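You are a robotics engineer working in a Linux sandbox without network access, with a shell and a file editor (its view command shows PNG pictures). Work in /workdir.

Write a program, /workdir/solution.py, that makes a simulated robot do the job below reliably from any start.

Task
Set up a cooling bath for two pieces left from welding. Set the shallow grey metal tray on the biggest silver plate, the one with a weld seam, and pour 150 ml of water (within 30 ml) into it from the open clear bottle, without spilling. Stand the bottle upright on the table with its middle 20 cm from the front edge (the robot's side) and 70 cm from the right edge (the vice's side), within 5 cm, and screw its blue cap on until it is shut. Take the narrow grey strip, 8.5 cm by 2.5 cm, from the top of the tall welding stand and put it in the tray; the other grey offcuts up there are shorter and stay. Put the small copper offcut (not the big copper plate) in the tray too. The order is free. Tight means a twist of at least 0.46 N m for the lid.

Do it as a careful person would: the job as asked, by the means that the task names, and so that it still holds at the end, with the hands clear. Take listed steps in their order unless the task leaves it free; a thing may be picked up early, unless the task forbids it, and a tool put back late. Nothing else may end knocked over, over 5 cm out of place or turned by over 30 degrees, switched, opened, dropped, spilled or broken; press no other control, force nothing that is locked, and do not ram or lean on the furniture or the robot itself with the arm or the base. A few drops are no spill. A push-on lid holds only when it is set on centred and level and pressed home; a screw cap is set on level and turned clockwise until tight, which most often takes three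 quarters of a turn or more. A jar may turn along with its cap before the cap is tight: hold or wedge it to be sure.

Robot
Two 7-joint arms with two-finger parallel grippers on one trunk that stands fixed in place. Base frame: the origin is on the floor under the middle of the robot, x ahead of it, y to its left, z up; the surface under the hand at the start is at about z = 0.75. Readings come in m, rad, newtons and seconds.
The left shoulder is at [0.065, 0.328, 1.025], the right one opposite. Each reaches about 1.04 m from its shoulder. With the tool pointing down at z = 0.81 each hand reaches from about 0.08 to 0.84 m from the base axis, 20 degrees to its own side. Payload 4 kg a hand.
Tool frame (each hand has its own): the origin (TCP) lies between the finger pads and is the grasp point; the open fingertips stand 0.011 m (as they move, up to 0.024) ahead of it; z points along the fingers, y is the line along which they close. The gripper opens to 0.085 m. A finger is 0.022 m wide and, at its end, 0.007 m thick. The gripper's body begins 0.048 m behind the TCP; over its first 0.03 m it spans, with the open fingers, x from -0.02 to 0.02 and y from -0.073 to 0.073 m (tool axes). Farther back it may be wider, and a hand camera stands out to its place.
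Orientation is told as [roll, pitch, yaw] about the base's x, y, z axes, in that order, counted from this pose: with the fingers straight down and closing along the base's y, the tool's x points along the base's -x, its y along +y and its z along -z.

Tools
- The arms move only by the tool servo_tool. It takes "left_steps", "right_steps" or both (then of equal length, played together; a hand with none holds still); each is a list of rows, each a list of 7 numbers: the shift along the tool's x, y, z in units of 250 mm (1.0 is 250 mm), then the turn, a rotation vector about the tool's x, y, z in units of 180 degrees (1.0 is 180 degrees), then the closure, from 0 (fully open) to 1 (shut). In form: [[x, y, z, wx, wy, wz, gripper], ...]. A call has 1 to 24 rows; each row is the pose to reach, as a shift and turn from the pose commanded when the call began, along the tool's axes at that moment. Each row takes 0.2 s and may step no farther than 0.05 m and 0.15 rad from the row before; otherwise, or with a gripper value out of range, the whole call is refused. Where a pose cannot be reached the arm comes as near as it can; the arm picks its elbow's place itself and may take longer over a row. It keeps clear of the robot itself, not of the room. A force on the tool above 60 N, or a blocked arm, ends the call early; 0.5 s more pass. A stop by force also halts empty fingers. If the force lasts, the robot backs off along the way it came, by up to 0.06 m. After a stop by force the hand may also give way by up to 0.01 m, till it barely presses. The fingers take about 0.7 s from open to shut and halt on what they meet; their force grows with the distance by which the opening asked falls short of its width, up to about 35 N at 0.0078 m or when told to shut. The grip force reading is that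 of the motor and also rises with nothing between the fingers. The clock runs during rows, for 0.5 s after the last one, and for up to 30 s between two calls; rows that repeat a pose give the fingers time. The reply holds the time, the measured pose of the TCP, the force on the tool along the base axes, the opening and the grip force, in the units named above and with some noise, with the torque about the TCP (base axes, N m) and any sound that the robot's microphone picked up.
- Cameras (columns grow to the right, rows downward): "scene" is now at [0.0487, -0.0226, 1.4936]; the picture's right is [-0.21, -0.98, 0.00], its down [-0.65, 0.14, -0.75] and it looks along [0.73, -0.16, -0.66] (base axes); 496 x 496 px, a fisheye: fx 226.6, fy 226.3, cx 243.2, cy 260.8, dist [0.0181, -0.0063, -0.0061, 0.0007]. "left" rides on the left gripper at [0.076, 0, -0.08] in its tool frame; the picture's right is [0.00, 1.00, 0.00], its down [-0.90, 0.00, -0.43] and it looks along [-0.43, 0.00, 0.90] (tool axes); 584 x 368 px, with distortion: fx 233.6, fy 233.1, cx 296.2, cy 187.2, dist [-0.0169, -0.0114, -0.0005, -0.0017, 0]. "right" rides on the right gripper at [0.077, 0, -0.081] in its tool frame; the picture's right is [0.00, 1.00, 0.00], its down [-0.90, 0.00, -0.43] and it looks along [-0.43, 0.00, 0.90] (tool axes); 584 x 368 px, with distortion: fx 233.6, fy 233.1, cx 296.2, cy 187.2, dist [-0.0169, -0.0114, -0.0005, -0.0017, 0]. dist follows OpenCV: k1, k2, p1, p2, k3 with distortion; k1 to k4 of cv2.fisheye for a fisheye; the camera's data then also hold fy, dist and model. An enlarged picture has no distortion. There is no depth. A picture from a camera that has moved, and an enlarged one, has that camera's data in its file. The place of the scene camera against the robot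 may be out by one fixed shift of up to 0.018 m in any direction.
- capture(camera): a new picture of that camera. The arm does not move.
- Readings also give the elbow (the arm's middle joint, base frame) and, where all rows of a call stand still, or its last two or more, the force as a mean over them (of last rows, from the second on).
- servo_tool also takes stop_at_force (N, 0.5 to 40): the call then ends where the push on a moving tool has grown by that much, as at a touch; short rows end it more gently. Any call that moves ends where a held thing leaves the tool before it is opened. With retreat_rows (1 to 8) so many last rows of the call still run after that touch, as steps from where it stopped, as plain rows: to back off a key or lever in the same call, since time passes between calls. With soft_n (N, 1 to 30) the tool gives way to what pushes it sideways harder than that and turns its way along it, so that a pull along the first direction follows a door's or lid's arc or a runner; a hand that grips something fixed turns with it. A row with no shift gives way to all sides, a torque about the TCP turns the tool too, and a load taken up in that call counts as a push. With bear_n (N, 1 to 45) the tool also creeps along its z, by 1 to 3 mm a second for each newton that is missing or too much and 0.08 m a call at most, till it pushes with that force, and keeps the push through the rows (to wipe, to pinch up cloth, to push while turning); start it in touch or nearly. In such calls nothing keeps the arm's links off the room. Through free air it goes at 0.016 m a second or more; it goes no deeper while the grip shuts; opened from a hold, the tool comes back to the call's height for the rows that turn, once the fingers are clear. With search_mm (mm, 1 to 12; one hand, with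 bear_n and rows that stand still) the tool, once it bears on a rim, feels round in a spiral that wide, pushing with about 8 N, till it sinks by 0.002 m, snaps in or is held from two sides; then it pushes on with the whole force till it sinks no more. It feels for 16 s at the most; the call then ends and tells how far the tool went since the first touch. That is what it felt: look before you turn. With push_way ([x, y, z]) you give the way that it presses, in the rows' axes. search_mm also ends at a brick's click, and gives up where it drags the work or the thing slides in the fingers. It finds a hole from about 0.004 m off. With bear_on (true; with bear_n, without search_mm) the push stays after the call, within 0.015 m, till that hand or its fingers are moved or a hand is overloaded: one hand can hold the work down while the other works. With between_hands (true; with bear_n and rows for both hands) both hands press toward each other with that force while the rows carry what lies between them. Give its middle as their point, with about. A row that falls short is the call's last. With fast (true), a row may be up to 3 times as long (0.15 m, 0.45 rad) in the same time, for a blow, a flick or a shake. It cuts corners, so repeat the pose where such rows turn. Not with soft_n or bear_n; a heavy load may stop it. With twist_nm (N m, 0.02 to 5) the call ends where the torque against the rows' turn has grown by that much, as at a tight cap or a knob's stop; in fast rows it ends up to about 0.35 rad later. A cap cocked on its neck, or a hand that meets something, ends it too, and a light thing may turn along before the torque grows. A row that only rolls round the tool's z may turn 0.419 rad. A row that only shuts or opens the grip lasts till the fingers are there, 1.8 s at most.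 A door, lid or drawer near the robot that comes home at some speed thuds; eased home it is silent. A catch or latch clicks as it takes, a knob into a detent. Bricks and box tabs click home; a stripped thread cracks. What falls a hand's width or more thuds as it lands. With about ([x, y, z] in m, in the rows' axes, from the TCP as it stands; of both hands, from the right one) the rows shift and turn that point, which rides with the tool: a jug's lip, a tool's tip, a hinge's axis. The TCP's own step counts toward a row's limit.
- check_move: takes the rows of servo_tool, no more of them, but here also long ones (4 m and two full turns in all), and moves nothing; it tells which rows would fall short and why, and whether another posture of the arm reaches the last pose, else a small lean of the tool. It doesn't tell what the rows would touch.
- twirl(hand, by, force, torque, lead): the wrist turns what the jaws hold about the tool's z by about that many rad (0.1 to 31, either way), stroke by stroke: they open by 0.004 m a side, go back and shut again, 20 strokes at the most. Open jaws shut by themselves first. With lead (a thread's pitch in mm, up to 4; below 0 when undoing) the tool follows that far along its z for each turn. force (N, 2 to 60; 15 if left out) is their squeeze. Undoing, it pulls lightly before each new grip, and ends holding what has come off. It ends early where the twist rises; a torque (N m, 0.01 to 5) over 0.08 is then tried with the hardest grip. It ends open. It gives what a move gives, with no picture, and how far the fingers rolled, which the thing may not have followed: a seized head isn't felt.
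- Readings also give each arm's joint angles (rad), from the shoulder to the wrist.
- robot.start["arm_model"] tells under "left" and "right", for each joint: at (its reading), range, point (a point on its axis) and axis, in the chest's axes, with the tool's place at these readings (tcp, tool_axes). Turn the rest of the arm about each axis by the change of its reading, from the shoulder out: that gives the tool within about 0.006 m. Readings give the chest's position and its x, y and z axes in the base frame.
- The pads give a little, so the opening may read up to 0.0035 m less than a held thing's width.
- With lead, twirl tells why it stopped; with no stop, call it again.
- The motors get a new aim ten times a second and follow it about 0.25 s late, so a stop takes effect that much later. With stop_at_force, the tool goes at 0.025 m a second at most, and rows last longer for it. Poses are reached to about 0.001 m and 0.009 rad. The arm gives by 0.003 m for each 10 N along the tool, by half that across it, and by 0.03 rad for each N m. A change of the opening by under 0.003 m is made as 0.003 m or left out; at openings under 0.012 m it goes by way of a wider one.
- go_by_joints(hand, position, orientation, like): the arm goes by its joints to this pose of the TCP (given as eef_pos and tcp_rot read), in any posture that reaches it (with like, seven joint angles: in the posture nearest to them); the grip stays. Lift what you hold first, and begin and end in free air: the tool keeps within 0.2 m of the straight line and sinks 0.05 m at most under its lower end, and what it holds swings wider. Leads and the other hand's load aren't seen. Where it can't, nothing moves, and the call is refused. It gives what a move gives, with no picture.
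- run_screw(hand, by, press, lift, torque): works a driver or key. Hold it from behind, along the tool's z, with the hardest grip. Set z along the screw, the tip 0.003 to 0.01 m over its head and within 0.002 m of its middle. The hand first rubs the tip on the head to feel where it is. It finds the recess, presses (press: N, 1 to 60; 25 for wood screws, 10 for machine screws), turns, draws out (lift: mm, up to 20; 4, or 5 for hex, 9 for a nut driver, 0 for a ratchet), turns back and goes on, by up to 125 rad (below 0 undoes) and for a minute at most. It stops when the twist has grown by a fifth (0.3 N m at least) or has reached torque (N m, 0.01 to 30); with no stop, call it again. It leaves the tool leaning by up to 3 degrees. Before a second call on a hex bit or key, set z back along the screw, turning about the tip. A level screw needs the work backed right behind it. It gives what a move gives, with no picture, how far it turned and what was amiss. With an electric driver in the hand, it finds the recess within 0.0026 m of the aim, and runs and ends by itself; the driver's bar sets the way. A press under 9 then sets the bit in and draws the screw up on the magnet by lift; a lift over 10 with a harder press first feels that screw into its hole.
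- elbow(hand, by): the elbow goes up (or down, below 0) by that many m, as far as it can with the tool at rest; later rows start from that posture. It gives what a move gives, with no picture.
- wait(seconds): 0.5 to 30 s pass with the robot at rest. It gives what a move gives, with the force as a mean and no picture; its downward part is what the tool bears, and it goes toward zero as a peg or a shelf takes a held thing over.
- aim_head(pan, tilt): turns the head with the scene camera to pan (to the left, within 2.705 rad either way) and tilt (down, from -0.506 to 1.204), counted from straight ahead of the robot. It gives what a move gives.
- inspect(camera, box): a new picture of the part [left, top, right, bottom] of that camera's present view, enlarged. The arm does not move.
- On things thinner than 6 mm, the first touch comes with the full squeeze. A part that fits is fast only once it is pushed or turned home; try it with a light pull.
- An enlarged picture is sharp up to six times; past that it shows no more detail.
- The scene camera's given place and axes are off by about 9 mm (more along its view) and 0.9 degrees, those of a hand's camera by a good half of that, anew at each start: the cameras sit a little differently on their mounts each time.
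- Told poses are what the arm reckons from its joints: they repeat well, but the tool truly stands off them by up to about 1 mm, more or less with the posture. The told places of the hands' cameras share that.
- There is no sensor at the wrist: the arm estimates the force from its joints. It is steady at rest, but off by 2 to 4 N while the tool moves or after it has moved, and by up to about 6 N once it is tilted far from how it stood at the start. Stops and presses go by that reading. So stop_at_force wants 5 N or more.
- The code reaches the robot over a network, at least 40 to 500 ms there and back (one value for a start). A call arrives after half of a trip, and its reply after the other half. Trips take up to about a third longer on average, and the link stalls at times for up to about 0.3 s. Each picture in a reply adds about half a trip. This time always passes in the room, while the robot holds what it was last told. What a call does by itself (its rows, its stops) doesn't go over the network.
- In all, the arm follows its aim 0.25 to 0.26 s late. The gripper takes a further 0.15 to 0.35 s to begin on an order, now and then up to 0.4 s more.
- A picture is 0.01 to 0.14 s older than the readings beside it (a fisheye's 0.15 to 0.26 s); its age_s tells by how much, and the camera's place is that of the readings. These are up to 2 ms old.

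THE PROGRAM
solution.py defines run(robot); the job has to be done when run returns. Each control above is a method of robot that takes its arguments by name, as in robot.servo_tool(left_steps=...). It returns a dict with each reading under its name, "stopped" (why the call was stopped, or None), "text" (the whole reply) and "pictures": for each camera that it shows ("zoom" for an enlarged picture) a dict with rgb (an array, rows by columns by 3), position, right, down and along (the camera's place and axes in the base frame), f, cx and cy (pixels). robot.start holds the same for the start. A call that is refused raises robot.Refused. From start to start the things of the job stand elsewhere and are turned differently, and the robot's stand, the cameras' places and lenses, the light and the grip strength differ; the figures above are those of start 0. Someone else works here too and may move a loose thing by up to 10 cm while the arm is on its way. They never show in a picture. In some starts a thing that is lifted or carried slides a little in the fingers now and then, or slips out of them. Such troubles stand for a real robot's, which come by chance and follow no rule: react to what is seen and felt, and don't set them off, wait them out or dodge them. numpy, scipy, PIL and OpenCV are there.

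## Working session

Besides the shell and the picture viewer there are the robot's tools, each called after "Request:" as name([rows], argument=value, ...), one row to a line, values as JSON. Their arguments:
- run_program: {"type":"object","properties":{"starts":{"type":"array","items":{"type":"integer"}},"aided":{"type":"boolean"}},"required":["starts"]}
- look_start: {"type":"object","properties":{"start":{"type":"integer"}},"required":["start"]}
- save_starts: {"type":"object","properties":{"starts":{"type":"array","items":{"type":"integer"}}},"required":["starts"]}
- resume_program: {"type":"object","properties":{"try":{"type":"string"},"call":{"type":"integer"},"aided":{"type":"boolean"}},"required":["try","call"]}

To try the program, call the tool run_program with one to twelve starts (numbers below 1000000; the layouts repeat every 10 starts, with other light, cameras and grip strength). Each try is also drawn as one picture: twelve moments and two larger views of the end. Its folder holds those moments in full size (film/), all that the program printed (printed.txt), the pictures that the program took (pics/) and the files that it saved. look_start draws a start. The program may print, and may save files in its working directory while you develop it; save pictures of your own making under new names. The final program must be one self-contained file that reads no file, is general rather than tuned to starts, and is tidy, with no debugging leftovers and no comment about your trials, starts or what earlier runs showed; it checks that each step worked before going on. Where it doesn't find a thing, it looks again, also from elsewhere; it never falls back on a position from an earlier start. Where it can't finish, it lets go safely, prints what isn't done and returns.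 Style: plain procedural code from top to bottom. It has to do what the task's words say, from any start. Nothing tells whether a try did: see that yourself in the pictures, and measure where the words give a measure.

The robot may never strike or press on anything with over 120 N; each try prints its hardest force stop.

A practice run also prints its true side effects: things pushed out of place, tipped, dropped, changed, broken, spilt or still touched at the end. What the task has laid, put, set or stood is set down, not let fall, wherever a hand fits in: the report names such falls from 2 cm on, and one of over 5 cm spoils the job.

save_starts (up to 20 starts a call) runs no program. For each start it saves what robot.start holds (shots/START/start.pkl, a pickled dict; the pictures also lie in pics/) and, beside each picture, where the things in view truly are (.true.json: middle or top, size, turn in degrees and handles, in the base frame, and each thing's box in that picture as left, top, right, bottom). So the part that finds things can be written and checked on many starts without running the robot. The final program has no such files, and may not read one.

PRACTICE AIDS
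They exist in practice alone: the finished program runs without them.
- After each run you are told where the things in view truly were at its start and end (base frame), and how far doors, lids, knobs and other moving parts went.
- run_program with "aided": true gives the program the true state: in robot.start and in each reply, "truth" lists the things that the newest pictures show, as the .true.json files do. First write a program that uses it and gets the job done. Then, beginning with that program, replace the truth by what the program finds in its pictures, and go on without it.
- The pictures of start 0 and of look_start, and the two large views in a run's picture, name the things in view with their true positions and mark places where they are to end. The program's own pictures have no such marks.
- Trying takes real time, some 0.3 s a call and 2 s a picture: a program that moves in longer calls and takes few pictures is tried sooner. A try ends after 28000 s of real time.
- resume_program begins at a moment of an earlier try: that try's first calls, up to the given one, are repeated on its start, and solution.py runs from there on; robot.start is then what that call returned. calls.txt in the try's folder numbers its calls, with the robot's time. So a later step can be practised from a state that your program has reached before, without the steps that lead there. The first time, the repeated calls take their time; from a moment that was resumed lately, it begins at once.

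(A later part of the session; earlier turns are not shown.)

```bash
cd /workdir && cat src/c_camera* src/d_find*
```

```text
# ---------------------------------------------------------------- pictures

def as_view(camera, picture):
    """A picture with its camera's data and with the balls that may hide things in it."""
    view = {key: picture[key] for key in ('rgb', 'f', 'cx', 'cy', 'fy', 'dist', 'model') if key in picture}
    axes = np.column_stack([picture['right'], picture['down'], picture['along']])
    view.update(camera=camera, position=np.array(picture['position']), axes=Rotation.from_matrix(axes).as_matrix(),
                robot=np.vstack([robot_balls(hand) for hand in HANDS]))
    if 'dist' in view:
        state['plain view'][camera] = (view, pose(camera) if camera in HANDS else None)
    return view


def look(camera):
    return as_view(camera, call('capture', camera=camera)['pictures'][camera])


def zoom(camera, point, radius):
    """An enlarged view of what lies within radius of the point."""
    view, then = state['plain view'][camera]
    if camera in HANDS:
        position, axes = pose(camera)
        turn = axes @ then[1].T
        view = dict(view, position=position + turn @ (view['position'] - then[0]), axes=turn @ view['axes'])
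    size = np.array(view['rgb'].shape[1::-1])
    rim = project(view, point[:3] + radius * np.vstack([np.eye(3), -np.eye(3)]))
    low, high = np.clip(rim.min(0), 0, size), np.clip(rim.max(0), 0, size)
    half = size / 2 * np.clip(((high - low) / size).max(), 1 / 6, 1)
    middle = np.clip((low + high) / 2, half, size - half)
    box = [int(round(v)) for v in (*(middle - half), *(middle + half))]
    return as_view(camera, call('inspect', camera=camera, box=box)['pictures']['zoom'])


def true_camera(view, fix=None):
    """The camera's place and axes with the correction for its mount."""
    fix = state['mount fix'][view['camera']] if fix is None else fix
    return view['position'] + view['axes'] @ fix[:3], view['axes'] @ Rotation.from_rotvec(fix[3:]).as_matrix()


def through_lens(view, x, y):
    """Where directions (x, y, 1) in the camera's axes land in the picture."""
    if view.get('model') == 'fisheye':
        k, r = view['dist'], np.hypot(x, y) + 1e-12
        t = np.arctan(r)
        scale = t * (1 + k[0] * t ** 2 + k[1] * t ** 4 + k[2] * t ** 6 + k[3] * t ** 8) / r
        x, y = x * scale, y * scale
    elif 'dist' in view:
        k, r2 = view['dist'], np.minimum(x * x + y * y, 3.0)
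        scale = 1 + k[0] * r2 + k[1] * r2 ** 2 + k[4] * r2 ** 3
        x, y = (x * scale + 2 * k[2] * x * y + k[3] * (r2 + 2 * x * x),
                y * scale + 2 * k[3] * x * y + k[2] * (r2 + 2 * y * y))
    return np.stack([view['f'] * x + view['cx'], view.get('fy', view['f']) * y + view['cy']], -1)


def project(view, points, fix=None):
    position, axes = true_camera(view, fix)
    local = (points - position) @ axes
    depth = np.maximum(local[..., 2], 0.05 * np.linalg.norm(local, axis=-1))
    return through_lens(view, local[..., 0] / depth, local[..., 1] / depth)


def onto_level(view, pixels, z):
    """The points at height z that the pixels show."""
    xy = (pixels - [view['cx'], view['cy']]) / view['f']
    for _ in range(25):
        xy = xy + (pixels - through_lens(view, xy[..., 0], xy[..., 1])) / view['f']
    position, axes = true_camera(view)
    rays = np.concatenate([xy, np.ones_like(xy[..., :1])], -1) @ axes.T
    return position + rays * (z - position[2]) / np.minimum(rays[..., 2:], -1e-6)


def sample(view, points):
    """The colours that a sheet of points has in the view, and which of them lie in the picture."""
    pixels = project(view, points).astype(np.float32)
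    image = view['rgb'].astype(np.float32)
    shrink = np.median(np.linalg.norm(np.diff(pixels[::8], axis=1), axis=-1))
    if shrink > 1.3:
        image = cv2.GaussianBlur(image, (0, 0), min(0.4 * shrink, 4.0))
    inside = np.all((pixels > 2) & (pixels < np.array(image.shape[1::-1]) - 3), axis=-1)
    return cv2.remap(image, pixels, None, cv2.INTER_CUBIC, borderMode=cv2.BORDER_REPLICATE), inside


def hidden(view, points, balls):
    """Which of the points lie behind one of the balls."""
    position = true_camera(view)[0]
    rays = points - position
    length = np.linalg.norm(rays, axis=-1, keepdims=True)
    offsets = balls[:, :3] - position
    keep = np.linalg.norm(offsets, axis=1) > balls[:, 3] + 0.015
    offsets, radii = offsets[keep], balls[keep, 3]
    along = (rays / length) @ offsets.T
    miss = np.sum(offsets ** 2, axis=1) - along ** 2
    return np.any((miss < radii ** 2) & (along > 0) & (along < length), axis=-1)


def level_sheet(middle, half, step, yaw=0.0):
    """A level grid of points round the middle; columns run along the heading yaw."""
    u, v = (np.arange(-round(h / step), round(h / step) + 1) * step for h in half)
    return middle[:3] + u[None, :, None] * heading(yaw) + v[:, None, None] * heading(yaw + 90)


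def from_above(view, sheet, covers=()):
    """The view's colours on a level sheet, and where neither the robot nor the balls of the covers hide it."""
    image, inside = sample(view, sheet)
    covered = hidden(view, sheet[::4, ::4], np.vstack([view['robot'], *covers])).astype(np.uint8)
    covered = cv2.resize(cv2.dilate(covered, np.ones((2, 2), np.uint8)), inside.shape[::-1])
    return image, inside & (covered == 0)


# ---------------------------------------------------------------- the table and the cameras

def blurred(image, sigma):
    return cv2.GaussianBlur(image, (0, 0), sigma)


def brightness(image):
    return np.log(np.maximum(image.mean(-1), 0) + 8)


def peaks(score, spacing, least):
    """Rows and columns of the local maxima that reach the least score, best first."""
    found = np.argwhere((score == ndimage.maximum_filter(score, spacing)) & (score >= least))
    return found[np.argsort(-score[tuple(found.T)])]


def holes_in(view):
    """The pixels at which the view shows the table's dark round holes."""
    sheet = level_sheet(np.array([0.52, -0.2, TABLE]), (0.4, 0.84), 0.002)
    image, free = from_above(view, sheet)
    grey = blurred(brightness(image), 1.0)
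    rim = np.zeros((17, 17), np.uint8)
    cv2.circle(rim, (8, 8), 7, 1)
    depth = cv2.erode(grey, rim) - blurred(grey, 1.5)
    rays = sheet - view['position']
    detail = view['f'] * -rays[..., 2] / np.sum(rays ** 2, axis=-1)
    usable = cv2.erode((free & (detail > 280)).astype(np.uint8), np.ones((19, 19), np.uint8), borderValue=0)
    middles = []
    for row, column in peaks(depth * usable, 15, 0.3):
        patch = np.s_[row - 7:row + 8, column - 7:column + 8]
        dark = np.clip(np.median(grey[patch]) - grey[patch] - 0.15, 0, 0.3)
        if 20 < dark.sum() / 0.3 < 110:
            middles.append(np.average(sheet[patch], axis=(0, 1), weights=dark))
    return project(view, np.reshape(middles, (-1, 3)))


def grid_phase(points, yaw):
    """Where a square grid of holes with this heading lies among the points, and how well it fits them."""
    waves = np.exp(2j * np.pi / HOLE_PITCH * points @ np.array([heading(yaw), heading(yaw + 90)]).T).mean(0)
    return np.angle(waves) * HOLE_PITCH / (2 * np.pi), np.abs(waves).sum()


def holes_at(cells, grid):
    """The holes at these cells of a grid that is given as [offset, offset, pitch, pitch, yaw]."""
    return TABLE * UP + (cells * grid[2:4] + grid[:2]) @ np.array([heading(grid[4]), heading(grid[4] + 90)])


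def match_holes(view, pixels, grid, rough):
    """The grid's cells that the pixels show, and those pixels. A rough match allows for a shifted camera."""
    found = onto_level(view, pixels, TABLE)
    along = found @ np.array([heading(grid[4]), heading(grid[4] + 90)]).T - grid[:2]
    if rough and len(found):
        along -= wrap(grid_phase(found, grid[4])[0] - grid[:2], HOLE_PITCH)
    cells = np.round(along / grid[2:4])
    good = np.linalg.norm(along - cells * grid[2:4], axis=1) < (0.018 if rough else 0.004)
    return cells[good], pixels[good]


def calibrate(views):
    """Corrects the cameras' mounts until all views agree on the grid of holes. Returns the holes and their heading."""
    pixels = [holes_in(view) for view in views]
    by_hands = np.vstack([onto_level(view, seen, TABLE) for view, seen in zip(views, pixels) if view['camera'] in HANDS])
    if len(by_hands) < 40:
        raise RuntimeError('the table is not to be seen')
    yaw = max(np.arange(-15, 15, 0.25), key=lambda angle: grid_phase(by_hands, angle)[1])
    spread = np.repeat([0.005, 0.008, 0.005, 0.008, 0.015, 0.015], 3)

    def misfit(unknowns):
        state['mount fix'].update(zip((*HANDS, 'scene'), unknowns[:18].reshape(3, 6)))
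        errors = [(project(view, holes_at(cells, unknowns[18:])) - seen).ravel() * 500 / view['f']
                  for view, (cells, seen) in zip(views, matches)]
        return np.concatenate([*errors, 0.7 * unknowns[:18] / spread])

    unknowns = np.r_[np.zeros(18), grid_phase(by_hands, yaw)[0], HOLE_PITCH, HOLE_PITCH, yaw]
    for rough in (True, False):
        matches = [match_holes(view, seen, unknowns[18:], rough) for view, seen in zip(views, pixels)]
        unknowns = least_squares(misfit, unknowns, loss='soft_l1', x_scale=np.r_[spread, 0.005, 0.005, 0.001, 0.001, 0.5]).x
    return holes_at(np.vstack([cells for cells, _ in matches]), unknowns[18:]), unknowns[22]


def table_corner(holes, yaw):
    """The spot of the table's front right corner, half a pitch beyond its first row and column of holes."""
    corner = np.array([0.0, 0.0, TABLE])
    for direction in (heading(yaw), heading(yaw + 90)):
        lines, counts = np.unique(np.round(holes @ direction, 4), return_counts=True)
        corner += (lines[counts >= 3].min() - HOLE_PITCH / 2) * direction
    return np.r_[corner, yaw]


# ---------------------------------------------------------------- finding flat things

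def redness(image):
    return (image[..., 0] - image[..., 2]) / (np.maximum(image.sum(-1), 0) + 30)


def slopes_on(view, sheet, step, covers):
    """The view's gradients of brightness and redness on a sheet, together under 1 in length, and its free pixels."""
    image, free = from_above(view, sheet, covers)
    middle = sheet[sheet.shape[0] // 2, sheet.shape[1] // 2]
    sigma = max(0.8, 0.5 * np.linalg.norm(middle - view['position']) / view['f'] / step)
    layers = [blurred(layer, sigma) for layer in (brightness(image), 4 * redness(image))]
    slopes = np.dstack([np.gradient(layer, axis=axis) for axis in (1, 0) for layer in layers]) * sigma
    return slopes / np.sqrt(np.sum(slopes ** 2, axis=-1, keepdims=True) + 0.02 ** 2), free


def edge_field(name, view, sheet, step):
    """Two gradients along x, the same two along y, and where they count.

    A tray's wall shows as a dark band between its rim and its foot. Its field holds the gradient
    of that band, paired with the direction away from the camera, which tells the gradient's sign.
    """
    covers = [thing_balls(other, world[other]) for other in ('bottle', 'tray')[:1 + (name == 'plate')] if other in world]
    if name == 'tray':
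        away = sheet - true_camera(view)[0]
        away = away[..., :2] / -away[..., 2:]
        (rim, free), (foot, _) = (slopes_on(view, sheet - drop * UP, step, covers) for drop in (0.003, SIZE['tray'][2] + 0.004))
        slopes = (rim - foot) / 2
        slopes[..., 1::2] = away
    else:
        slopes, free = slopes_on(view, sheet, step, covers)
    return np.dstack([slopes * free[..., None], free]).astype(np.float32)


def side_strengths(name, fields, turn, shape, lengths):
    """How well each pixel of the turned fields lies amid a straight edge: one along the rows, one along the columns."""
    cos, sin = np.float32(turn[:, 0])
    sums, weights = np.zeros((2, 2, *shape), np.float32)
    for field in fields:
        field = cv2.warpAffine(field, turn, shape[::-1], flags=cv2.INTER_LINEAR | cv2.WARP_INVERSE_MAP)
        by_x, by_y, free = field[..., :2], field[..., 2:4], field[..., 4]
        for side, (across, box) in enumerate(((cos * by_y - sin * by_x, (lengths[0], 1)), (cos * by_x + sin * by_y, (1, lengths[1])))):
            if name == 'tray':
                facing = np.clip(across[..., 1] / 0.2, -1, 1)
                sums[side] += np.maximum(cv2.blur(across[..., 0] * facing, box), 0)
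                weights[side] += cv2.blur(np.abs(facing), box)
                continue
            mean = cv2.blur(across, box)
            if name == 'rim':
                sums[side] += np.maximum(np.roll(mean[..., 0], 1, side) - np.roll(mean[..., 0], -1, side), 0) / 2 + 0.15 * cv2.blur(free, box)
            else:
                sums[side] += np.hypot(mean[..., 0], mean[..., 1])
            weights[side] += cv2.blur(free, box)
    return (sums + 0.03) / (weights + 0.1)


def match_outline(name, views, middle, reach, step, yaws):
    """The spots within reach of the middle at which the thing's outline fits the views, as rows [spot, score], best first."""
    length, width, height = SIZE[name]
    sheet = level_sheet(middle[:3] + height * UP, np.array(reach) + np.hypot(length, width) / 2, step)
    fields = [field for field in (edge_field(name, view, sheet, step) for view in views) if field[..., 4].mean() > 0.1]
    found = [np.r_[middle[:4], 0]]
    for yaw in yaws:
        axes = np.array([heading(yaw)[:2], heading(yaw + 90)[:2]])
        size = 2 * np.ceil((np.abs(axes) @ reach + np.array([length, width]) / 2) / step + 1).astype(int) + 1
        turn = np.c_[axes.T, (np.array(sheet.shape[1::-1]) - 1) / 2 - axes.T @ (size - 1) / 2]
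        lengths = [int(0.45 * side / step) * 2 + 1 for side in (length, width)]
        score = np.ones(size[::-1], np.float32)
        for strength, shift in zip(side_strengths(name, fields, turn, tuple(size[::-1]), lengths),
                                   ([0, width / 2 / step], [length / 2 / step, 0])):
            for sign in (-1, 1):
                score *= cv2.warpAffine(strength, np.c_[np.eye(2), sign * np.array(shift)], tuple(size))
        for row, column in peaks(score, 9, 0.2 ** 4)[:12]:
            offset = (np.array([column, row]) - (size - 1) / 2) * step @ axes
            if np.all(np.abs(offset) <= reach):
                found.append(np.r_[middle[:2] + offset, middle[2], yaw, score[row, column] ** 0.25])
    return np.array(sorted(found, key=lambda row: -row[4]))


def lies_over(place, name, margin=0.0):
    """Whether the place is over a flat thing, at least the margin inside its outline."""
    offset, (length, width, _) = place[:3] - world[name][:3], SIZE[name]
    return bool(abs(offset @ heading(world[name][3])) < length / 2 - margin
                and abs(offset @ heading(world[name][3] + 90)) < width / 2 - margin)


def on_stand(spot):
    return bool(spot[2] > TABLE + 0.1)


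def level_under(name, place):
    """The height of what a thing at this place lies on."""
    level = TABLE
    for below, rise in (('plate', SIZE['plate'][2]), ('tray', TRAY_WALL)):
        if below in world and name not in (below, 'plate') and lies_over(place, below):
            level = max(level, world[below][2] + rise)
    return level


def tint(name, views, spot):
    """How much redder a thing's middle is than each view as a whole."""
    sheet = level_sheet(spot[:3] + SIZE[name][2] * UP, np.array(SIZE[name][:2]) * 0.35, 0.002, spot[3])
    seen = [(from_above(view, sheet), view['rgb'][::8, ::8].astype(float)) for view in views]
    return np.median(np.concatenate([redness(image[free]) - np.median(redness(whole)) for (image, free), whole in seen] + [[0]]))


def could_be(name, views, spot):
    """Tells the pieces from their like: copper by its colour, a fallen strip by not having lain there before."""
    if name == 'strip' and not on_stand(spot):
        before = match_outline(name, state['first views'], spot, (0.006, 0.006), 0.0015, spot[3] + np.array([-4, 0, 4]))
        if before[0, 4] > 0.55:
            return False
    return name not in PIECES or (tint(name, views, spot) > 0.065) == (name == 'copper')


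def find_flat(name, views, middle, reach):
    """Spots for the tray, the plate or a piece within reach of the middle, and how well they fit."""
    step, turn = (0.0015, 4) if name in PIECES else (0.003, 3)
    rows = match_outline(name, views, middle, reach, step, np.arange(0, 180, turn))
    options = []
    for _ in range(10):
        if len(rows) == 0 or len(options) == 4:
            break
        spot, rough = rows[0, :4], rows[0, 4]
        rows = rows[[apart(row, spot) > 0.015 for row in rows]]
        spot[2] = middle[2] if on_stand(middle) else level_under(name, spot)
        fine = match_outline('rim' if name == 'tray' else name, views, spot, (3 * step, 3 * step), step / 3,
                             spot[3] + np.linspace(-turn, turn, 9))[0]
        if could_be(name, views, fine[:4]):
            options.append((fine[:4], (rough + fine[4]) / 2))
    return options


# ---------------------------------------------------------------- finding round blue things

def blueness(image, view):
    return (image[..., 2] - image[..., 0]) / np.float32(3 * np.median(view['rgb'][::8, ::8]) + 30)


def silhouette(view, name, middle, axes):
    """Points on the outline that the cap or the ring has in the view, and the outward directions there in the picture."""
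    circle, (width, _, height) = np.array([heading(yaw) for yaw in range(0, 360, 4)]), SIZE[name]
    points = middle + np.vstack([circle * (width / 2 - inward) + side * UP * (height / 2 - BEVEL[name] + inward)
                                 for side in (-1, 1) for inward in (0, BEVEL[name])]) @ axes.T
    outward = circle[::2, :2]
    return points[np.argmax(outward @ project(view, points).T, axis=1)], outward


def fit_round(name, views, middle, axes=np.eye(3), reach=(0.0075, 0.0075, 0.0)):
    """Shifts the cap or the ring along its axes until its outline fits the views. Returns its middle and how well it fits."""
    for step in (0.001, 0.00025):
        spans = [np.arange(-round(far / step), round(far / step) + 1) * step for far in reach]
        shifts = np.stack(np.meshgrid(*spans), -1).reshape(-1, 3) @ axes.T
        total, count = np.zeros(len(shifts)), 15
        for view in views:
            points, outward = silhouette(view, name, middle, axes)
            pixels = project(view, points + shifts[:, None])
            inside = np.all((pixels > 0) & (pixels < view['rgb'].shape[1::-1]), axis=-1)
            covers = view['robot'][np.linalg.norm(view['robot'][:, :3] - middle, axis=1) > 0.045]
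            keep = inside.any(0) & ~hidden(view, points, covers)
            if keep.sum() < 12:
                continue
            ray = middle - view['position']
            scale = view['f'] / np.linalg.norm(ray)
            hollow = name == 'ring' and abs(ray @ axes[:, 2]) > 0.5 * np.linalg.norm(ray)
            gap = max(1.0, 0.8 * step * scale)
            image = blurred(view['rgb'].astype(np.float32), 0.6 * gap)
            inner, outer, hole = (cv2.remap(image, (pixels + out * outward).astype(np.float32), None, cv2.INTER_LINEAR,
                                            borderMode=cv2.BORDER_REPLICATE) for out in (-gap, gap, -gap - 0.007 * scale))
            blue = blueness(inner, view)
            if hollow:
                contrast = 2 * (blue - np.maximum(blueness(outer, view), blueness(hole, view)))
            else:
                step_in_light = np.abs(brightness(inner) - brightness(outer))
                contrast = blue - blueness(outer, view) + np.clip(1.5 * blue, 0, 0.15) * step_in_light
            total += np.sum(np.tanh(contrast / 0.1) * inside * keep, axis=1)
            count += keep.sum()
        middle, reach = middle + shifts[np.argmax(total)], np.minimum(reach, 0.0015)
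    return middle, total.max() / count


def find_round(name, views, middle, reach):
    """Spots for the cap, or for the bottle by the blue ring round its neck or by its cap, and how well they fit."""
    part = 'ring' if name == 'bottle' and not state['capped'] else 'cap'
    rise = RING_HEIGHT if part == 'ring' else SIZE['cap'][2] / 2 + CAP_SHUT * (name == 'bottle')
    sheet = level_sheet(middle[:3] + rise * UP, np.array(reach) + 0.03, 0.002)
    distance = np.linalg.norm(level_sheet(np.zeros(3), (0.036, 0.036), 0.002), axis=-1)
    blue, plain = (distance < 0.014, np.abs(distance - 0.032) < 0.003) if part == 'cap' else (
        np.abs(distance - 0.017) < 0.0015, (distance < 0.01) | (np.abs(distance - 0.025) < 0.002))
    kernel = (blue / blue.sum() - plain / plain.sum()).astype(np.float32)
    total, weight = np.zeros(sheet.shape[:2]), 0.2
    for view in views:
        image, free = from_above(view, sheet)
        rays = view['position'] - sheet
        free = (cv2.blur(free.astype(np.float32), (19, 19)) > 0.6) & (rays[..., 2] > 0.35 * np.linalg.norm(rays, axis=-1))
        total, weight = total + cv2.filter2D(blueness(image, view), -1, kernel) * free, weight + free
    options = []
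    for place in [middle, *(sheet[row, column] for row, column in peaks(total / weight, 15, 0.02)[:4])]:
        place = np.r_[place[:2], rise + (level_under(name, place) if name == 'cap' else TABLE)]
        place, fit = fit_round(part, views, place)
        options.append((np.r_[place - rise * UP, 0.0], fit))
    return options


def find(name, views, near=None):
    """A thing's spot on the near half of the table, or within a hand's width of the spot near. None if it is not seen."""
    middle, reach = (np.r_[on_table(0.27, 0.8), 0], (0.27, 0.52)) if near is None else (near, (0.125, 0.125))
    options = (find_round if name in ('cap', 'bottle') else find_flat)(name, views, middle, reach)
    spot, fit = max(options, key=lambda option: option[1], default=(None, 0))
    return spot if fit > LEAST_FIT[name] else None


# ---------------------------------------------------------------- the water in the bottle

def water_line(view, foot, axis, levels):
    """How much the bottle's far wall shows one thin, unbroken and about level line at each of the levels."""
    bearing = np.degrees(np.arctan2(*(foot + 0.1 * axis - view['position'])[1::-1]))
    out = np.array([heading(bearing + angle) for angle in range(-40, 41)])
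    out *= BOTTLE_BORE / np.sqrt(1 - (out @ axis) ** 2)[:, None]
    image, inside = sample(view, foot + levels[:, None, None] * axis + out)
    ridge = np.abs(ndimage.gaussian_filter(brightness(image), (1.5, 2.0), order=(2, 0))) * inside
    ridge = ndimage.uniform_filter1d(ridge, 5, axis=0)
    ridge /= ridge + 4 * np.median(ridge[inside])
    rows, columns = np.indices(ridge.shape)
    slanted = [ndimage.map_coordinates(ridge, [rows + slope * (columns - 40), columns], order=1)
               for slope in np.linspace(-0.25, 0.25, 21)]
    return np.percentile(slanted, 30, axis=2).max(0)
```

```bash
cd /workdir && cat src/e_steps*
```

```text
# ---------------------------------------------------------------- keeping track of the things

def overview():
    """Enlarged views of the table's near half from the head."""
    return [zoom('scene', np.array([0.45, y, TABLE]), 0.3) for y in (-0.3, 0.14)]


def survey():
    """Looks over the table with every camera, calibrates them and finds the things."""
    views = [as_view(camera, state['robot'].start['pictures'][camera]) for camera in HANDS]
    for hand in HANDS:
        unfold(hand)
    call('aim_head', pan=0.0, tilt=0.95)
    views += [look('scene'), look('left'), look('right')] + overview()
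    tours = {'left': [(0.36, 0.18, 1.08, -20, 20), (0.42, 0.08, 1.05, -110, 15), (0.33, 0.15, 1.05, 50, 5)],
             'right': [(0.42, -0.55, 1.06, -50, 25), (0.50, -0.20, 1.05, 10, 20), (0.38, -0.12, 1.05, 110, 15)]}
    for hand in HANDS:
        for way in tours[hand]:
            glide(hand, np.array(way, float))
            views.append(look(hand))
        glide(hand, PARK[hand])
    world['table'] = table_corner(*calibrate(views))
    state['first views'] = views
    for name in ('bottle', 'tray', 'plate', 'cap', 'copper'):
        spot = find(name, views)
        if spot is not None:
            note(name, spot)
    locate('bottle', 'tray', 'plate')


def in_tray(name):
    """Whether the piece was last seen lying on the tray's floor."""
    return name in world and 'tray' in world and not on_stand(world[name]) and lies_over(world[name], 'tray', 0.012)


def shift_tray(spot):
    """Keeps the tray's new spot; what lies in it goes with it."""
    before = world.get('tray', spot)
    turn = Rotation.from_euler('z', spot[3] - before[3], degrees=True)
    for piece in filter(in_tray, PIECES):
        world[piece] = np.r_[spot[:3] + turn.apply(world[piece][:3] - before[:3]), world[piece][3] + spot[3] - before[3]]
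    world['tray'] = spot


def note(name, spot):
    """Keeps the spot at which a thing has been seen, and tells whether it is a different one."""
    before = world.get(name, spot)
    spot = np.r_[spot[:3], 0.0 if name in ('cap', 'bottle') else wrap(spot[3], 180, before[3])]
    if name == 'tray':
        shift_tray(spot)
    world[name] = spot
    return apart(spot, before) > 0.012 or abs(spot[3] - before[3]) > 10


def search_stand():
    """Looks at the stand's top from several sides. Returns the strip's spot there, or None."""
    (front, _), sides, _ = KEEP_OUT['stand']
    middle = on_table(front + 0.12, np.mean(sides)) + (STAND_TOP - TABLE) * UP
    views, spot = [], None
    for shift, yaw, lean in (((-0.16, 0.0), 0, 42), ((-0.15, -0.11), 20, 38), ((-0.15, 0.06), -25, 38)):
        if spot is None:
            travel('left', np.r_[middle[:2] + shift, STAND_TOP + 0.125, yaw, lean])
            views.append(zoom('left', middle, 0.12))
            spot = find('strip', views, near=np.r_[middle, 0]) if len(views) > 1 else None
    return spot


def search_table(name, last):
    """Looks from the head, and with the empty hands above the last spot and from other sides. Returns a spot or None."""
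    tour = [('right', (0.45, -0.22, 1.06, 10, 20)), ('left', (0.40, 0.12, 1.06, -40, 20)), ('left', (0.34, 0.22, 1.06, 15, 15)),
            ('right', (0.36, -0.15, 1.06, 110, 15)), ('left', (0.36, 0.10, 1.06, -120, 15)), ('right', (0.36, -0.42, 1.06, -20, 15))]
    if last is not None:
        last = np.r_[last[:2], TABLE, last[3]]
        hand = 'left' if last[1] > 0 and not state['held']['left'] else 'right'
        tour.insert(0, (hand, (*(last - 0.05 * np.r_[heading(MIDDLE_YAW[hand]), 0])[:2], 1.06, MIDDLE_YAW[hand], 0)))
    views = overview()
    for hand, way in tour:
        way = np.array(way, float)
        if state['held'][hand] or clearance(hand, way, hand_balls(opening(hand)))[0] < 0.005:
            continue
        travel(hand, way)
        views.append(look(hand))
        spot = None if last is None else find(name, views + [zoom(hand, last, 0.15)], near=last)
        park(hand)
        spot = find(name, views) if spot is None else spot
        if spot is not None:
            return spot
    return None


def search(name):
    """Finds a thing that is not where it was thought to be."""
    last, spot = world.get(name), None
    for hand in HANDS:
        if not state['held'][hand]:
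            park(hand)
    if name == 'strip' and (last is None or on_stand(last)):
        spot = search_stand()
    if spot is None:
        spot = search_table(name, last)
    if spot is None:
        world.pop(name, None)
        raise RuntimeError('the %s is not to be seen' % name)
    note(name, spot)


def locate(*names):
    for name in names:
        if name not in world:
            search(name)


def moved_meanwhile(name):
    """Looks from the head whether a thing has been moved, and keeps its new spot if so."""
    balls = thing_balls(name, world[name])
    top = balls[balls[:, 2] > balls[:, 2].max() - 0.01, :3]
    view = zoom('scene', top.mean(0), 0.2)
    spot = find(name, [view], near=world[name]) if hidden(view, top, view['robot']).mean() < 0.4 else None
    return spot is not None and apart(spot, world[name]) > 0.012 and note(name, spot)


def look_closely(hand, name):
    """Looks at a thing below the hand, or searches for it. Tells whether it lies about where it was thought to."""
    before = world[name]
    spot = find(name, [look(hand), zoom(hand, before, SIZE[name][0] / 2 + 0.025)], near=before)
    if spot is None and not on_stand(before):
        glide(hand, raised(present_way(hand), 0.12))
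        spot = find(name, [look(hand), zoom(hand, before, 0.14)], near=before)
    if spot is None:
        search(name)
        return False
    return not note(name, spot)


def find_dropped(hand, name):
    """Looks for a thing that has just slipped out of the hand."""
    here = present_way(hand)
    let_go(hand, SIZE[name][1] + 0.012)
    offset, (fronts, sides, _) = here[:3] - on_table(0, 0), KEEP_OUT['stand']
    over_stand = offset[0] > fronts[0] and sides[0] < offset[1] < sides[1]
    world[name] = np.r_[here[:2], STAND_TOP if over_stand else TABLE, here[3]]
    search(name)


# ---------------------------------------------------------------- the strip and the copper offcut

def drop_way(hand, name, grip):
    """The best way to lay a piece that was taken at the way grip on the tray's floor, its spot there, and their merit."""
    tray, other = world['tray'], 'copper' if name == 'strip' else 'strip'
    taken = thing_balls(other, world[other])[:, :3] if other in world else np.zeros((1, 3))
    best = (None, None, -np.inf)
    for side, reach in ((90, 0.022), (270, 0.022), (0, 0.028), (180, 0.028)):
        bed = np.r_[tray[:3] + reach * heading(tray[3] + side) + TRAY_WALL * UP, tray[3] + side + 90]
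        overlaps = np.linalg.norm(thing_balls(name, bed)[:, None, :3] - taken, axis=-1).min() < 0.034
        for yaw in yaws_for(hand, bed[3]):
            turn = Rotation.from_euler('z', yaw - grip[3], degrees=True)
            way = np.r_[bed[:3] + turn.apply(grip[:3] - world[name][:3]), yaw, grip[4]]
            gap = approach_gap(hand, way, SIZE[name][1] + 0.012, ('tray', *PIECES, 'plate', 'arm'))
            merit = min(gap, 0.02) - 0.00005 * abs(yaw - grip[3]) - overlaps
            if gap > 0 and merit > best[2]:
                best = (way, bed, merit)
    return best


def piece_grips(name, misses):
    """The ways to pinch a flat piece by its long edges, best first, as (hand, way)."""
    spot, width = world[name], SIZE[name][1]
    ignore = (name, 'plate', 'arm', 'stand') if on_stand(spot) else (name, 'plate', 'arm')
    backs = np.roll((0.018, 0.026, 0.008) if on_stand(spot) else (0.0, 0.014, -0.014), -misses)
    options = []
    for back in backs:
        for hand in HANDS:
            for yaw in yaws_for(hand, spot[3]):
                for lean in (0, 10, 20, 30, 40):
                    way = pinch_way(spot[:3] - back * heading(yaw), yaw, lean, width)
                    gap = approach_gap(hand, way, width + 0.012, ignore)
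                    merit = drop_way(hand, name, way)[2] if gap > 0 else -np.inf
                    if np.isfinite(merit):
                        options.append((merit + min(gap, 0.03) - 0.0003 * lean, hand, way))
        if options:
            break
    return [option[1:] for option in sorted(options, key=lambda option: -option[0])]


def way_off_stand(hand, hover):
    """Ways from over the stand down to a free place at the height of the way hover, which do not pass over the tray."""
    start, best, best_cost = present_way(hand), [], np.inf
    for place in level_sheet(on_table(0.22, 1.04), (0.12, 0.2), 0.02).reshape(-1, 3):
        passes = any(lies_over(point, 'tray', -0.035) for point in np.linspace(start[:3], place, 20))
        cost = apart(place, on_table(0.2, 1.17)) + 5 * max(0.06 - room_at(place), 0) + passes
        for yaw in (hover[3], start[3]):
            ways = [np.r_[place[:2], start[2:]], np.r_[place[:2], hover[2], yaw, hover[4]]]
            if cost < best_cost and clearance(hand, spaced(ways, 0.02, 10), loaded_balls(hand)).min() > 0.008:
                best, best_cost = ways, cost
    return best


def lay_in_tray(hand, name):
    """Carries a piece that the hand has just gripped low over the tray's rim and sets it down. Tells whether it got there."""
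    width, grip, over_rim = SIZE[name][1], present_way(hand), SIZE['tray'][2] + 0.009
    glide(hand, raised(grip, 0.05 if on_stand(grip) else over_rim), step=0.01, ease=2)
    for _ in range(5):
        if not still_holds(hand, width):
            return False
        moved_meanwhile('bottle')
        drop, bed, _ = drop_way(hand, name, grip)
        if drop is None:
            break
        hover = raised(drop, over_rim)
        ways = way_off_stand(hand, hover) if pose(hand)[0][2] > STAND_TOP else []
        if ways:
            glide(hand, *ways, step=0.02, turn=5.0, ease=3)
        if not carry(hand, hover, [hover[2], OVER_ALL], width, (*PIECES, 'plate', 'tray')):
            return False
        tray = find('tray', [look(hand), zoom('scene', world['tray'], 0.2)], near=world['tray'])
        if tray is not None and apart(tray, world['tray']) > 0.008:
            note('tray', tray)
            continue
        glide(hand, raised(drop, 0.014), step=0.01)
        touch_down(hand, drop)
        if not still_holds(hand, width):
            return False
        world[name] = bed
        withdraw(hand, width + 0.010)
        return True
    raise RuntimeError('there is no room to lay it in the tray')


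def fetch_piece(name):
    """Puts the strip or the copper offcut into the tray."""
    width, misses = SIZE[name][1], 0
    locate('bottle', 'tray', name)
    for _ in range(12):
        if in_tray(name):
            return
        moved_meanwhile('bottle')
        moved_meanwhile('tray')
        grips = piece_grips(name, misses)
        if not grips:
            make_room(piece_grips, name, misses)
            continue
        hand, way = grips[0]
        park(other_hand(hand))
        set_grip(hand, width + (0.008 if on_stand(world[name]) else 0.012))
        travel(hand, viewpoint(way), ignore=(name, 'plate'))
        if not look_closely(hand, name):
            continue
        grips = [grip for by, grip in piece_grips(name, misses) if by == hand and np.abs(grip - way)[3:].max() < 15]
        if not grips:
            continue
        way = grips[0]
        glide(hand, raised(way, 0.035))
        glide(hand, raised(way, 0.005), step=0.005, stop_at_force=10)
        above = touch_down(hand, way)
        if above is not None and above < 0.0025:
            glide(hand, raised(present_way(hand), 0.0006))
            set_grip(hand, 0)
        if not width - 0.004 < opening(hand) < width + 0.003:
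            misses += 1
            withdraw(hand, width + 0.012)
            continue
        take_hold(hand, name)
        if lay_in_tray(hand, name):
            look_closely(hand, name)
        else:
            find_dropped(hand, name)
    raise RuntimeError('it could not be gripped')


# ---------------------------------------------------------------- the tray

def wall_reach(wall):
    return SIZE['tray'][1 if wall % 180 else 0] / 2 - TRAY_WALL / 2


def wall_way(tray, wall, yaw):
    """The way that pinches the middle of a tray's wall; wall is its heading from the tray's long side."""
    return pinch_way(tray[:3] + wall_reach(wall) * heading(tray[3] + wall) + 0.009 * UP, yaw, 0, TRAY_WALL)


def tray_move(hand, bed):
    """The best way to take the tray by a wall and set it on the bed, as (hand, wall, grip, set-down way), or None."""
    tray, ignore, options = world['tray'], ('tray', 'plate', *filter(in_tray, PIECES), 'arm'), []
    for wall in (90, 270, 0, 180):
        for yaw in yaws_for(hand, tray[3] + wall + 90):
            grip = wall_way(tray, wall, yaw)
            gap = approach_gap(hand, grip, 0.025, ignore)
            load = in_tool_frame(thing_balls('tray', tray), grip[:3], tool_axes(grip))
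            for end_yaw in yaws_for(hand, bed[3] + wall + 90):
                end = wall_way(np.r_[bed[:3], tray[3] + end_yaw - yaw], wall, end_yaw)
                end_gap = min(approach_gap(hand, end, 0.02, ignore), clearance(hand, end, load, ignore + ('tools', 'back'))[0])
                if min(gap, end_gap) > 0:
                    merit = min(gap, 0.03) + min(end_gap, 0.03) - 0.0001 * abs(end_yaw - yaw) - 0.015 * (wall % 180 == 0)
                    options.append((merit, wall, grip, end, load))
    best, best_cost = None, np.inf
    for merit, wall, grip, end, load in sorted(options, key=lambda option: -option[0])[:4]:
        balls = np.vstack([hand_balls(TRAY_WALL), load])
        cost = plan_route(hand, raised(grip, 0.035), raised(end, 0.03), [TABLE], balls, ignore)[1] - 20 * merit
        if cost < best_cost:
            best, best_cost = (hand, wall, grip, end), cost
    return best


def next_tray_move():
    """A move onto the plate with the right hand, or one with the left hand that brings a far tray within its reach."""
    move = tray_move('right', world['plate'] + [0, 0, SIZE['plate'][2], 0])
    for from_front, from_right in ((0.17, 1.04), (0.26, 0.98), (0.12, 0.95)):
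        if move is None and apart(world['tray'], SHOULDER['right']) > 0.66:
            move = tray_move('left', np.r_[on_table(from_front, from_right), world['tray'][3]])
    return move


def tray_on_plate():
    return apart(world['tray'], world['plate']) < 0.02


def set_tray_down(hand, wall, end):
    """Carries the gripped tray low over the table and sets it down at the way end, unless it is lost on the way."""
    width, grip, ignore = opening(hand), present_way(hand), ('tray', 'plate', *filter(in_tray, PIECES))
    glide(hand, raised(grip, 0.035), step=0.01, ease=2)
    moved_meanwhile('bottle')
    if carry(hand, raised(end, 0.03), [TABLE], width, ignore, step=0.015):
        glide(hand, raised(end, 0.016), step=0.01)
        touch_down(hand, end)
    here = present_way(hand)
    yaw = world['tray'][3] + here[3] - grip[3]
< truncated lines 329-518 >
...econds=1.0)
    if not see_bottle_stand() or not shut_on_bottle(present_way('left')[3], height):
        leave_bottle()
        take_bottle(height)


def leave_bottle():
    let_go('left', FULL_OPENING)
    glide('left', drawn_back(present_way('left'), 0.075), step=0.008, ease=2)
    park('left')


def free_place(goal, room, from_cap=0.0):
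    """The place nearest to the goal where the left hand can stand the bottle with this room round it, this far from the cap."""
    for place in sorted(level_sheet(goal, (0.16, 0.3), 0.01).reshape(-1, 3), key=lambda place: apart(place, goal)):
        if room_at(place, ('bottle',)) > BOTTLE_RADIUS + room and (not from_cap or apart(place, world['cap']) > from_cap):
            if side_heading(place) is not None:
                return place
    raise RuntimeError('there is no room for the bottle')


def make_room(plan, *arguments):
    """Stands the bottle at the roomiest place with which the function plan finds a way to do its step."""
    stands = world.pop('bottle')
    places = [place for place in level_sheet(on_table(0.2, 0.85), (0.12, 0.3), 0.04).reshape(-1, 3) if room_at(place) > 0.07]
    tried, chosen = [stands], None
    for place in sorted(places, key=room_at, reverse=True) if plan(*arguments) else []:
        if chosen is None and min(apart(place, other) for other in tried) > 0.07 and side_heading(place) is not None:
            tried.append(place)
            world['bottle'] = np.r_[place, 0]
            chosen = place if plan(*arguments) else None
    world['bottle'] = stands
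    if chosen is None:
        raise RuntimeError('there is no room for the hand')
    take_bottle(POURING_GRIP)
    stand_bottle(chosen)
    leave_bottle()


# ---------------------------------------------------------------- pouring

def pouring_place(yaw, tilt):
    """The place under the grip at which the bottle, tipped to the hand's left, ends with its mouth over the tray."""
    reach = BOTTLE_HEIGHT - grip_height() + 0.02 + 0.04 * max(1 - tilt / 55, 0)
    return np.r_[(world['tray'][:3] - reach * heading(yaw + 90))[:2], TABLE]


def pouring_heading():
    """The left hand's heading for pouring, and None if there is no room."""
    best, best_merit = None, -np.inf
    for yaw in range(-130, -35, 5):
        ways = np.array([raised(bottle_way(pouring_place(yaw, tilt), yaw), CARRY_GAP) for tilt in (0, 20)])
        gap = clearance('left', ways[0], loaded_balls('left'), ('bottle', 'plate', 'arm'))[0]
        gap = min(gap, clearance('left', ways[1], loaded_balls('left'), ('bottle', 'plate', 'arm', 'tray'))[0])
        merit = min(gap, 0.03) - 0.0002 * abs(yaw + 80)
        if gap > 0 and merit > best_merit:
            best, best_merit = float(yaw), merit
    return best


def tipped(yaw, tilt):
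    """The left hand's position and axes that tip the bottle by this angle towards the tray."""
    way, angle = bottle_way(pouring_place(yaw, tilt), yaw), np.radians(tilt)
    height = max(CARRY_GAP + grip_height() * np.cos(angle) + BOTTLE_RADIUS * np.sin(angle), 0.11)
    return np.r_[way[:2], TABLE + height], Rotation.from_rotvec(-angle * heading(yaw)).as_matrix() @ tool_axes(way)


def tip_bottle(end, rate):
    """Tips the bottle from its present tilt to another by rate degrees a row, after easing onto the planned path."""
    yaw, axis = state['pouring heading'], held_bottle()[1]
    start = np.degrees(np.arctan2(axis @ heading(yaw + 90), axis[2]))
    (here, _), (planned, axes) = pose('left'), tipped(yaw, start)
    easing = np.linspace(here, planned, 1 + int(np.linalg.norm(planned - here) / 0.004))[1:]
    tilts = spaced([[0, 0, 0, start, 0], [0, 0, 0, end, 0]], 1, rate, ease=2)[:, 3]
    stopped = follow('left', [(position, axes) for position in easing] + [tipped(yaw, tilt) for tilt in tilts])
    if stopped:
        raise RuntimeError('tipping the bottle was stopped: ' + stopped)


def bring_bottle_to_tray():
    """Holds the bottle upright beside the tray, with a new grip if it has slid in the old one."""
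    if state['held']['left'] != 'bottle':
        take_bottle(POURING_GRIP)
    regripped = False
    for _ in range(6):
        yaw = state['pouring heading'] = pouring_heading()
        if yaw is None or not tray_on_plate():
            break
        move_bottle(pouring_place(yaw, 0), yaw)
        if has_slid() and not regripped:
            stand_bottle(free_place(pouring_place(yaw, 0), 0.015))
            grip_anew(POURING_GRIP)
            regripped = True
        elif not moved_meanwhile('tray'):
            return
    raise RuntimeError('there is no way to pour into the tray on the plate')


def read_level():
    """The water's height in the held bottle, or None: the one line on its far wall that stays level at several small tilts."""
    levels, lines = np.arange(0.03, 0.128, 0.0004), []
    for tilt in (0, 15, 30, 22, 8, 27):
        tip_bottle(tilt, 2.5)
        call('wait', seconds=2.0)
        watch_bottle()
        foot, axis = held_bottle()
        view = zoom('left', foot + 0.08 * axis + BOTTLE_BORE * heading(state['pouring heading']), 0.055)
        line = ndimage.maximum_filter1d(water_line(view, foot, axis, levels), 7)
        lines.append(np.log(ndimage.gaussian_filter1d(line, 2) + 0.001))
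        score = np.exp(np.mean(lines[-3:], axis=0))
        if len(lines) >= 3 and score.max() > 0.42:
            return levels[score.argmax()]
    return None


def water_level():
    """Brings the bottle to the tray and reads its level, anew if the bottle has slid meanwhile."""
    for tries in range(4):
        bring_bottle_to_tray()
        level = read_level()
        if level is not None and (tries >= 2 or not has_slid()):
            return level
        tip_bottle(0, 3.0)
    raise RuntimeError('the water in the bottle is not to be seen')


def pour():
    """Pours into the tray in stages, and reads from the level in the bottle how much has gone."""
    if not tray_on_plate():
        raise RuntimeError('the tray is not on the plate')
    kept = LEVEL_KEPT
    tilt = level = None
    for _ in range(6):
        before, level = level, water_level()
        full = state.setdefault('full level', level)
        poured = (full - level) * ML_PER_METRE
        if poured > WATER_ML - 16:
            tip_bottle(0, 3.0)
            return
        if tilt is not None:
            shown = level + (tilt - 90) * LEVEL_PER_DEGREE
            kept = shown - LEVEL_DRAINED if before - level > 0.003 else max(shown, kept + 0.003)
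        aim = WATER_ML - 45 * (poured < 60)
        tilt = 90 + (kept - (full - aim / ML_PER_METRE)) / LEVEL_PER_DEGREE
        if not 75 < tilt < 100:
            break
        tip_bottle(60, 3.0)
        watch_bottle()
        tip_bottle(tilt, 0.6)
        call('wait', seconds=7.0)
        tip_bottle(0, 3.0)
    raise RuntimeError('too little water came out')


# ---------------------------------------------------------------- the cap

def cap_way(spot, yaw):
    return pinch_way(spot[:3] + 0.003 * UP, yaw, 0, SIZE['cap'][0])


def cap_heading():
    """The right hand's best heading for pinching the cap, or None."""
    best, best_merit = None, -np.inf
    for yaw in range(-120, 166, 15):
        gap = approach_gap('right', cap_way(world['cap'], yaw), 0.055, ('cap', 'plate'))
        merit = min(gap, 0.025) - 0.0001 * abs(yaw - 30)
        if gap > 0 and merit > best_merit:
            best, best_merit = float(yaw), merit
    return best


def locate_neck():
    """The middle of the ring on the standing bottle, from two opposite sides, which also shows the hand camera's error."""
    ring, found = world['bottle'][:3] + RING_HEIGHT * UP, []
    for yaw in (140.0, -40.0):
        travel('right', viewpoint(cap_way(ring - SIZE['cap'][2] / 2 * UP, yaw)))
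        view = zoom('right', ring, 0.045)
        place, fit = fit_round('ring', [view], ring)
        if fit < LEAST_FIT['ring']:
            raise RuntimeError("the bottle's neck is not to be seen")
        found.append(place)
    state['mount fix']['right'][:3] -= (found[1] - found[0]) / 2 @ view['axes']
    return np.mean(found, axis=0)


def stand_for_capping(from_cap):
    """Stands the bottle as near to its place as leaves room at the cap, holds it low and returns its ring's middle."""
    if state['held']['left'] != 'bottle':
        take_bottle(POURING_GRIP)
    elif grip_height() < POURING_GRIP - 0.01:
        park('right')
        grip_anew(POURING_GRIP)
    stand_bottle(free_place(on_table(*BOTTLE_FROM_CORNER), 0.015, from_cap))
    grip_anew(CAPPING_GRIP)
    return locate_neck()


def fetch_cap(yaw):
    """Pinches the cap with the right hand and lifts it. Tells whether the hand has it."""
    width = SIZE['cap'][0]
    set_grip('right', 0.055)
    travel('right', viewpoint(cap_way(world['cap'], yaw)), ignore=('cap',))
    if not look_closely('right', 'cap'):
        return False
    way = cap_way(world['cap'], yaw)
    glide('right', raised(way, 0.025))
    if glide('right', way, step=0.005, stop_at_force=8) or not width - 0.003 < set_grip('right', 0) < width + 0.002:
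        withdraw('right', 0.055)
        return False
    take_hold('right', 'cap')
    glide('right', raised(way, 0.03), step=0.01, ease=2)
    return True


def seat_cap(ring):
    """Sets the cap that the right hand holds on the neck and starts it on the thread. Tells whether it got there."""
    width, way = SIZE['cap'][0], cap_way(np.r_[ring[:2], TABLE + CAP_SEAT], -10.0)
    if not carry('right', raised(way, 0.04), [way[2] + 0.04], width, ('cap',)):
        return False
    glide('right', raised(way, 0.022), step=0.008)
    above = touch_down('right', way)
    if not still_holds('right', width):
        return False
    if above is not None and above > 0.003:
        call('servo_tool', right_steps=[[0, 0, 0, 0, 0, 0, 1.0]] * 2, bear_n=8, search_mm=5)
        if pose('right')[0][2] > way[2] + 0.003:
            set_grip('right', width + 0.012)
            glide('right', way, step=0.004, stop_at_force=8)
            set_grip('right', 0)
    call('servo_tool', right_steps=[[0, 0, 0, 0, 0, 0, 1.0]] * 4, bear_n=6)
    call('servo_tool', right_steps=[[0, 0, 0, 0, 0, 0.04 * row, 1.0] for row in range(1, 7)], bear_n=6, twist_nm=CAP_TORQUE)
    return still_holds('right', width)


def tighten_cap():
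    """Turns the seated cap. Tells whether it ran down the thread and then became tight; if not, takes it off again."""
    rolled = 0.0
    for _ in range(2):
        reply = call('twirl', hand='right', by=10, force=25, torque=CAP_TORQUE, lead=3)
        rolled += reply['fingers rolled']
        if reply['stopped']:
            break
    if 'torque' in (reply['stopped'] or '') and rolled > 1.5:
        return True
    if 0 < rolled < 10:
        call('twirl', hand='right', by=-rolled - 3, force=25, lead=-3)
    set_grip('right', 0)
    glide('right', raised(present_way('right'), 0.04), step=0.005, stop_at_force=15)
    return False


def screw_cap_on():
    """Screws the cap on with the right hand while the left hand holds the standing bottle."""
    if state['capped']:
        return
    locate('cap')
    moved_meanwhile('cap')
    from_cap = 0.115
    ring = stand_for_capping(from_cap)
    for _ in range(10):
        if state['held']['right'] is None:
            yaw = cap_heading()
            if yaw is None:
                from_cap += 0.03
                ring = stand_for_capping(from_cap)
                continue
            if not fetch_cap(yaw):
                continue
        if seat_cap(ring) and tighten_cap():
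            state['capped'] = True
            del world['cap']
            withdraw('right', 0.06)
            park('right')
            return
        if not still_holds('right', SIZE['cap'][0]):
            find_dropped('right', 'cap')
    raise RuntimeError('it could not be set on the neck')


def place_bottle():
    """Leaves the bottle standing at its place."""
    goal = on_table(*BOTTLE_FROM_CORNER)
    for _ in range(3):
        locate('bottle')
        if apart(world['bottle'], goal) > 0.025:
            if state['held']['left'] != 'bottle':
                take_bottle(POURING_GRIP)
            stand_bottle(free_place(goal, 0.006))
        if state['held']['left']:
            leave_bottle()
        if not see_bottle_stand():
            search('bottle')
        if apart(world['bottle'], goal) < 0.045:
            return
    raise RuntimeError('there is no room at its place')


# ---------------------------------------------------------------- the job

def set_down_anywhere(hand):
    """Sets what the hand holds down on whatever is below it; the bottle goes upright to the nearest free place."""
    name = state['held'][hand]
    if name == 'bottle':
        if abs(pose(hand)[1][2, 1]) > 0.05:
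            tip_bottle(0, 3.0)
        if held_bottle()[0][2] > TABLE + 0.005:
            stand_bottle(free_place(np.r_[pose(hand)[0][:2], TABLE], 0.01))
        leave_bottle()
    else:
        here = present_way(hand)
        glide(hand, np.r_[here[:2], TABLE, here[3:]], step=0.005, stop_at_force=7)
        withdraw(hand, opening(hand) + 0.012)
        world.pop(name, None)


def let_go_safely():
    """Empties both hands and takes them clear, as far as that can be done."""
    for hand in ('right', 'left') if 'table' in world else ():
        try:
            if state['held'][hand]:
                set_down_anywhere(hand)
            park(hand)
        except Exception as trouble:
            print('The %s hand could not be taken clear: %s.' % (hand, trouble))


def work_through(*steps):
    """Goes through the steps, which skip what is done already, up to three times. Prints what stays undone."""
    for _ in range(3):
        undone = []
        for aim, step, *arguments in steps:
            try:
                step(*arguments)
            except Exception as trouble:
                undone.append('Not done: %s (%s).' % (aim, trouble))
                let_go_safely()
        if not undone:
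            return True
    print('\n'.join(undone))
    return False


def run(robot):
    world.clear()
    state.clear()
    state.update({'robot': robot, 'now': dict(robot.start), 'closure': {hand: 0.0 for hand in HANDS},
                  'held': {hand: None for hand in HANDS}, 'load': {hand: np.zeros((0, 4)) for hand in HANDS},
                  'plain view': {}, 'mount fix': {camera: np.zeros(6) for camera in (*HANDS, 'scene')},
                  'neck aside': [], 'capped': False})
    if not work_through(('finding the table, the bottle, the tray and the plate, and so the whole job', survey)):
        return
    tray_step = ('setting the tray on the welded plate', move_tray)
    work_through(('putting the strip in the tray', fetch_piece, 'strip'),
                 ('putting the copper offcut in the tray', fetch_piece, 'copper'), tray_step)
    work_through(tray_step, ('pouring the water', pour))
    work_through(('screwing the cap on', screw_cap_on), ('standing the bottle at its place', place_bottle))
```

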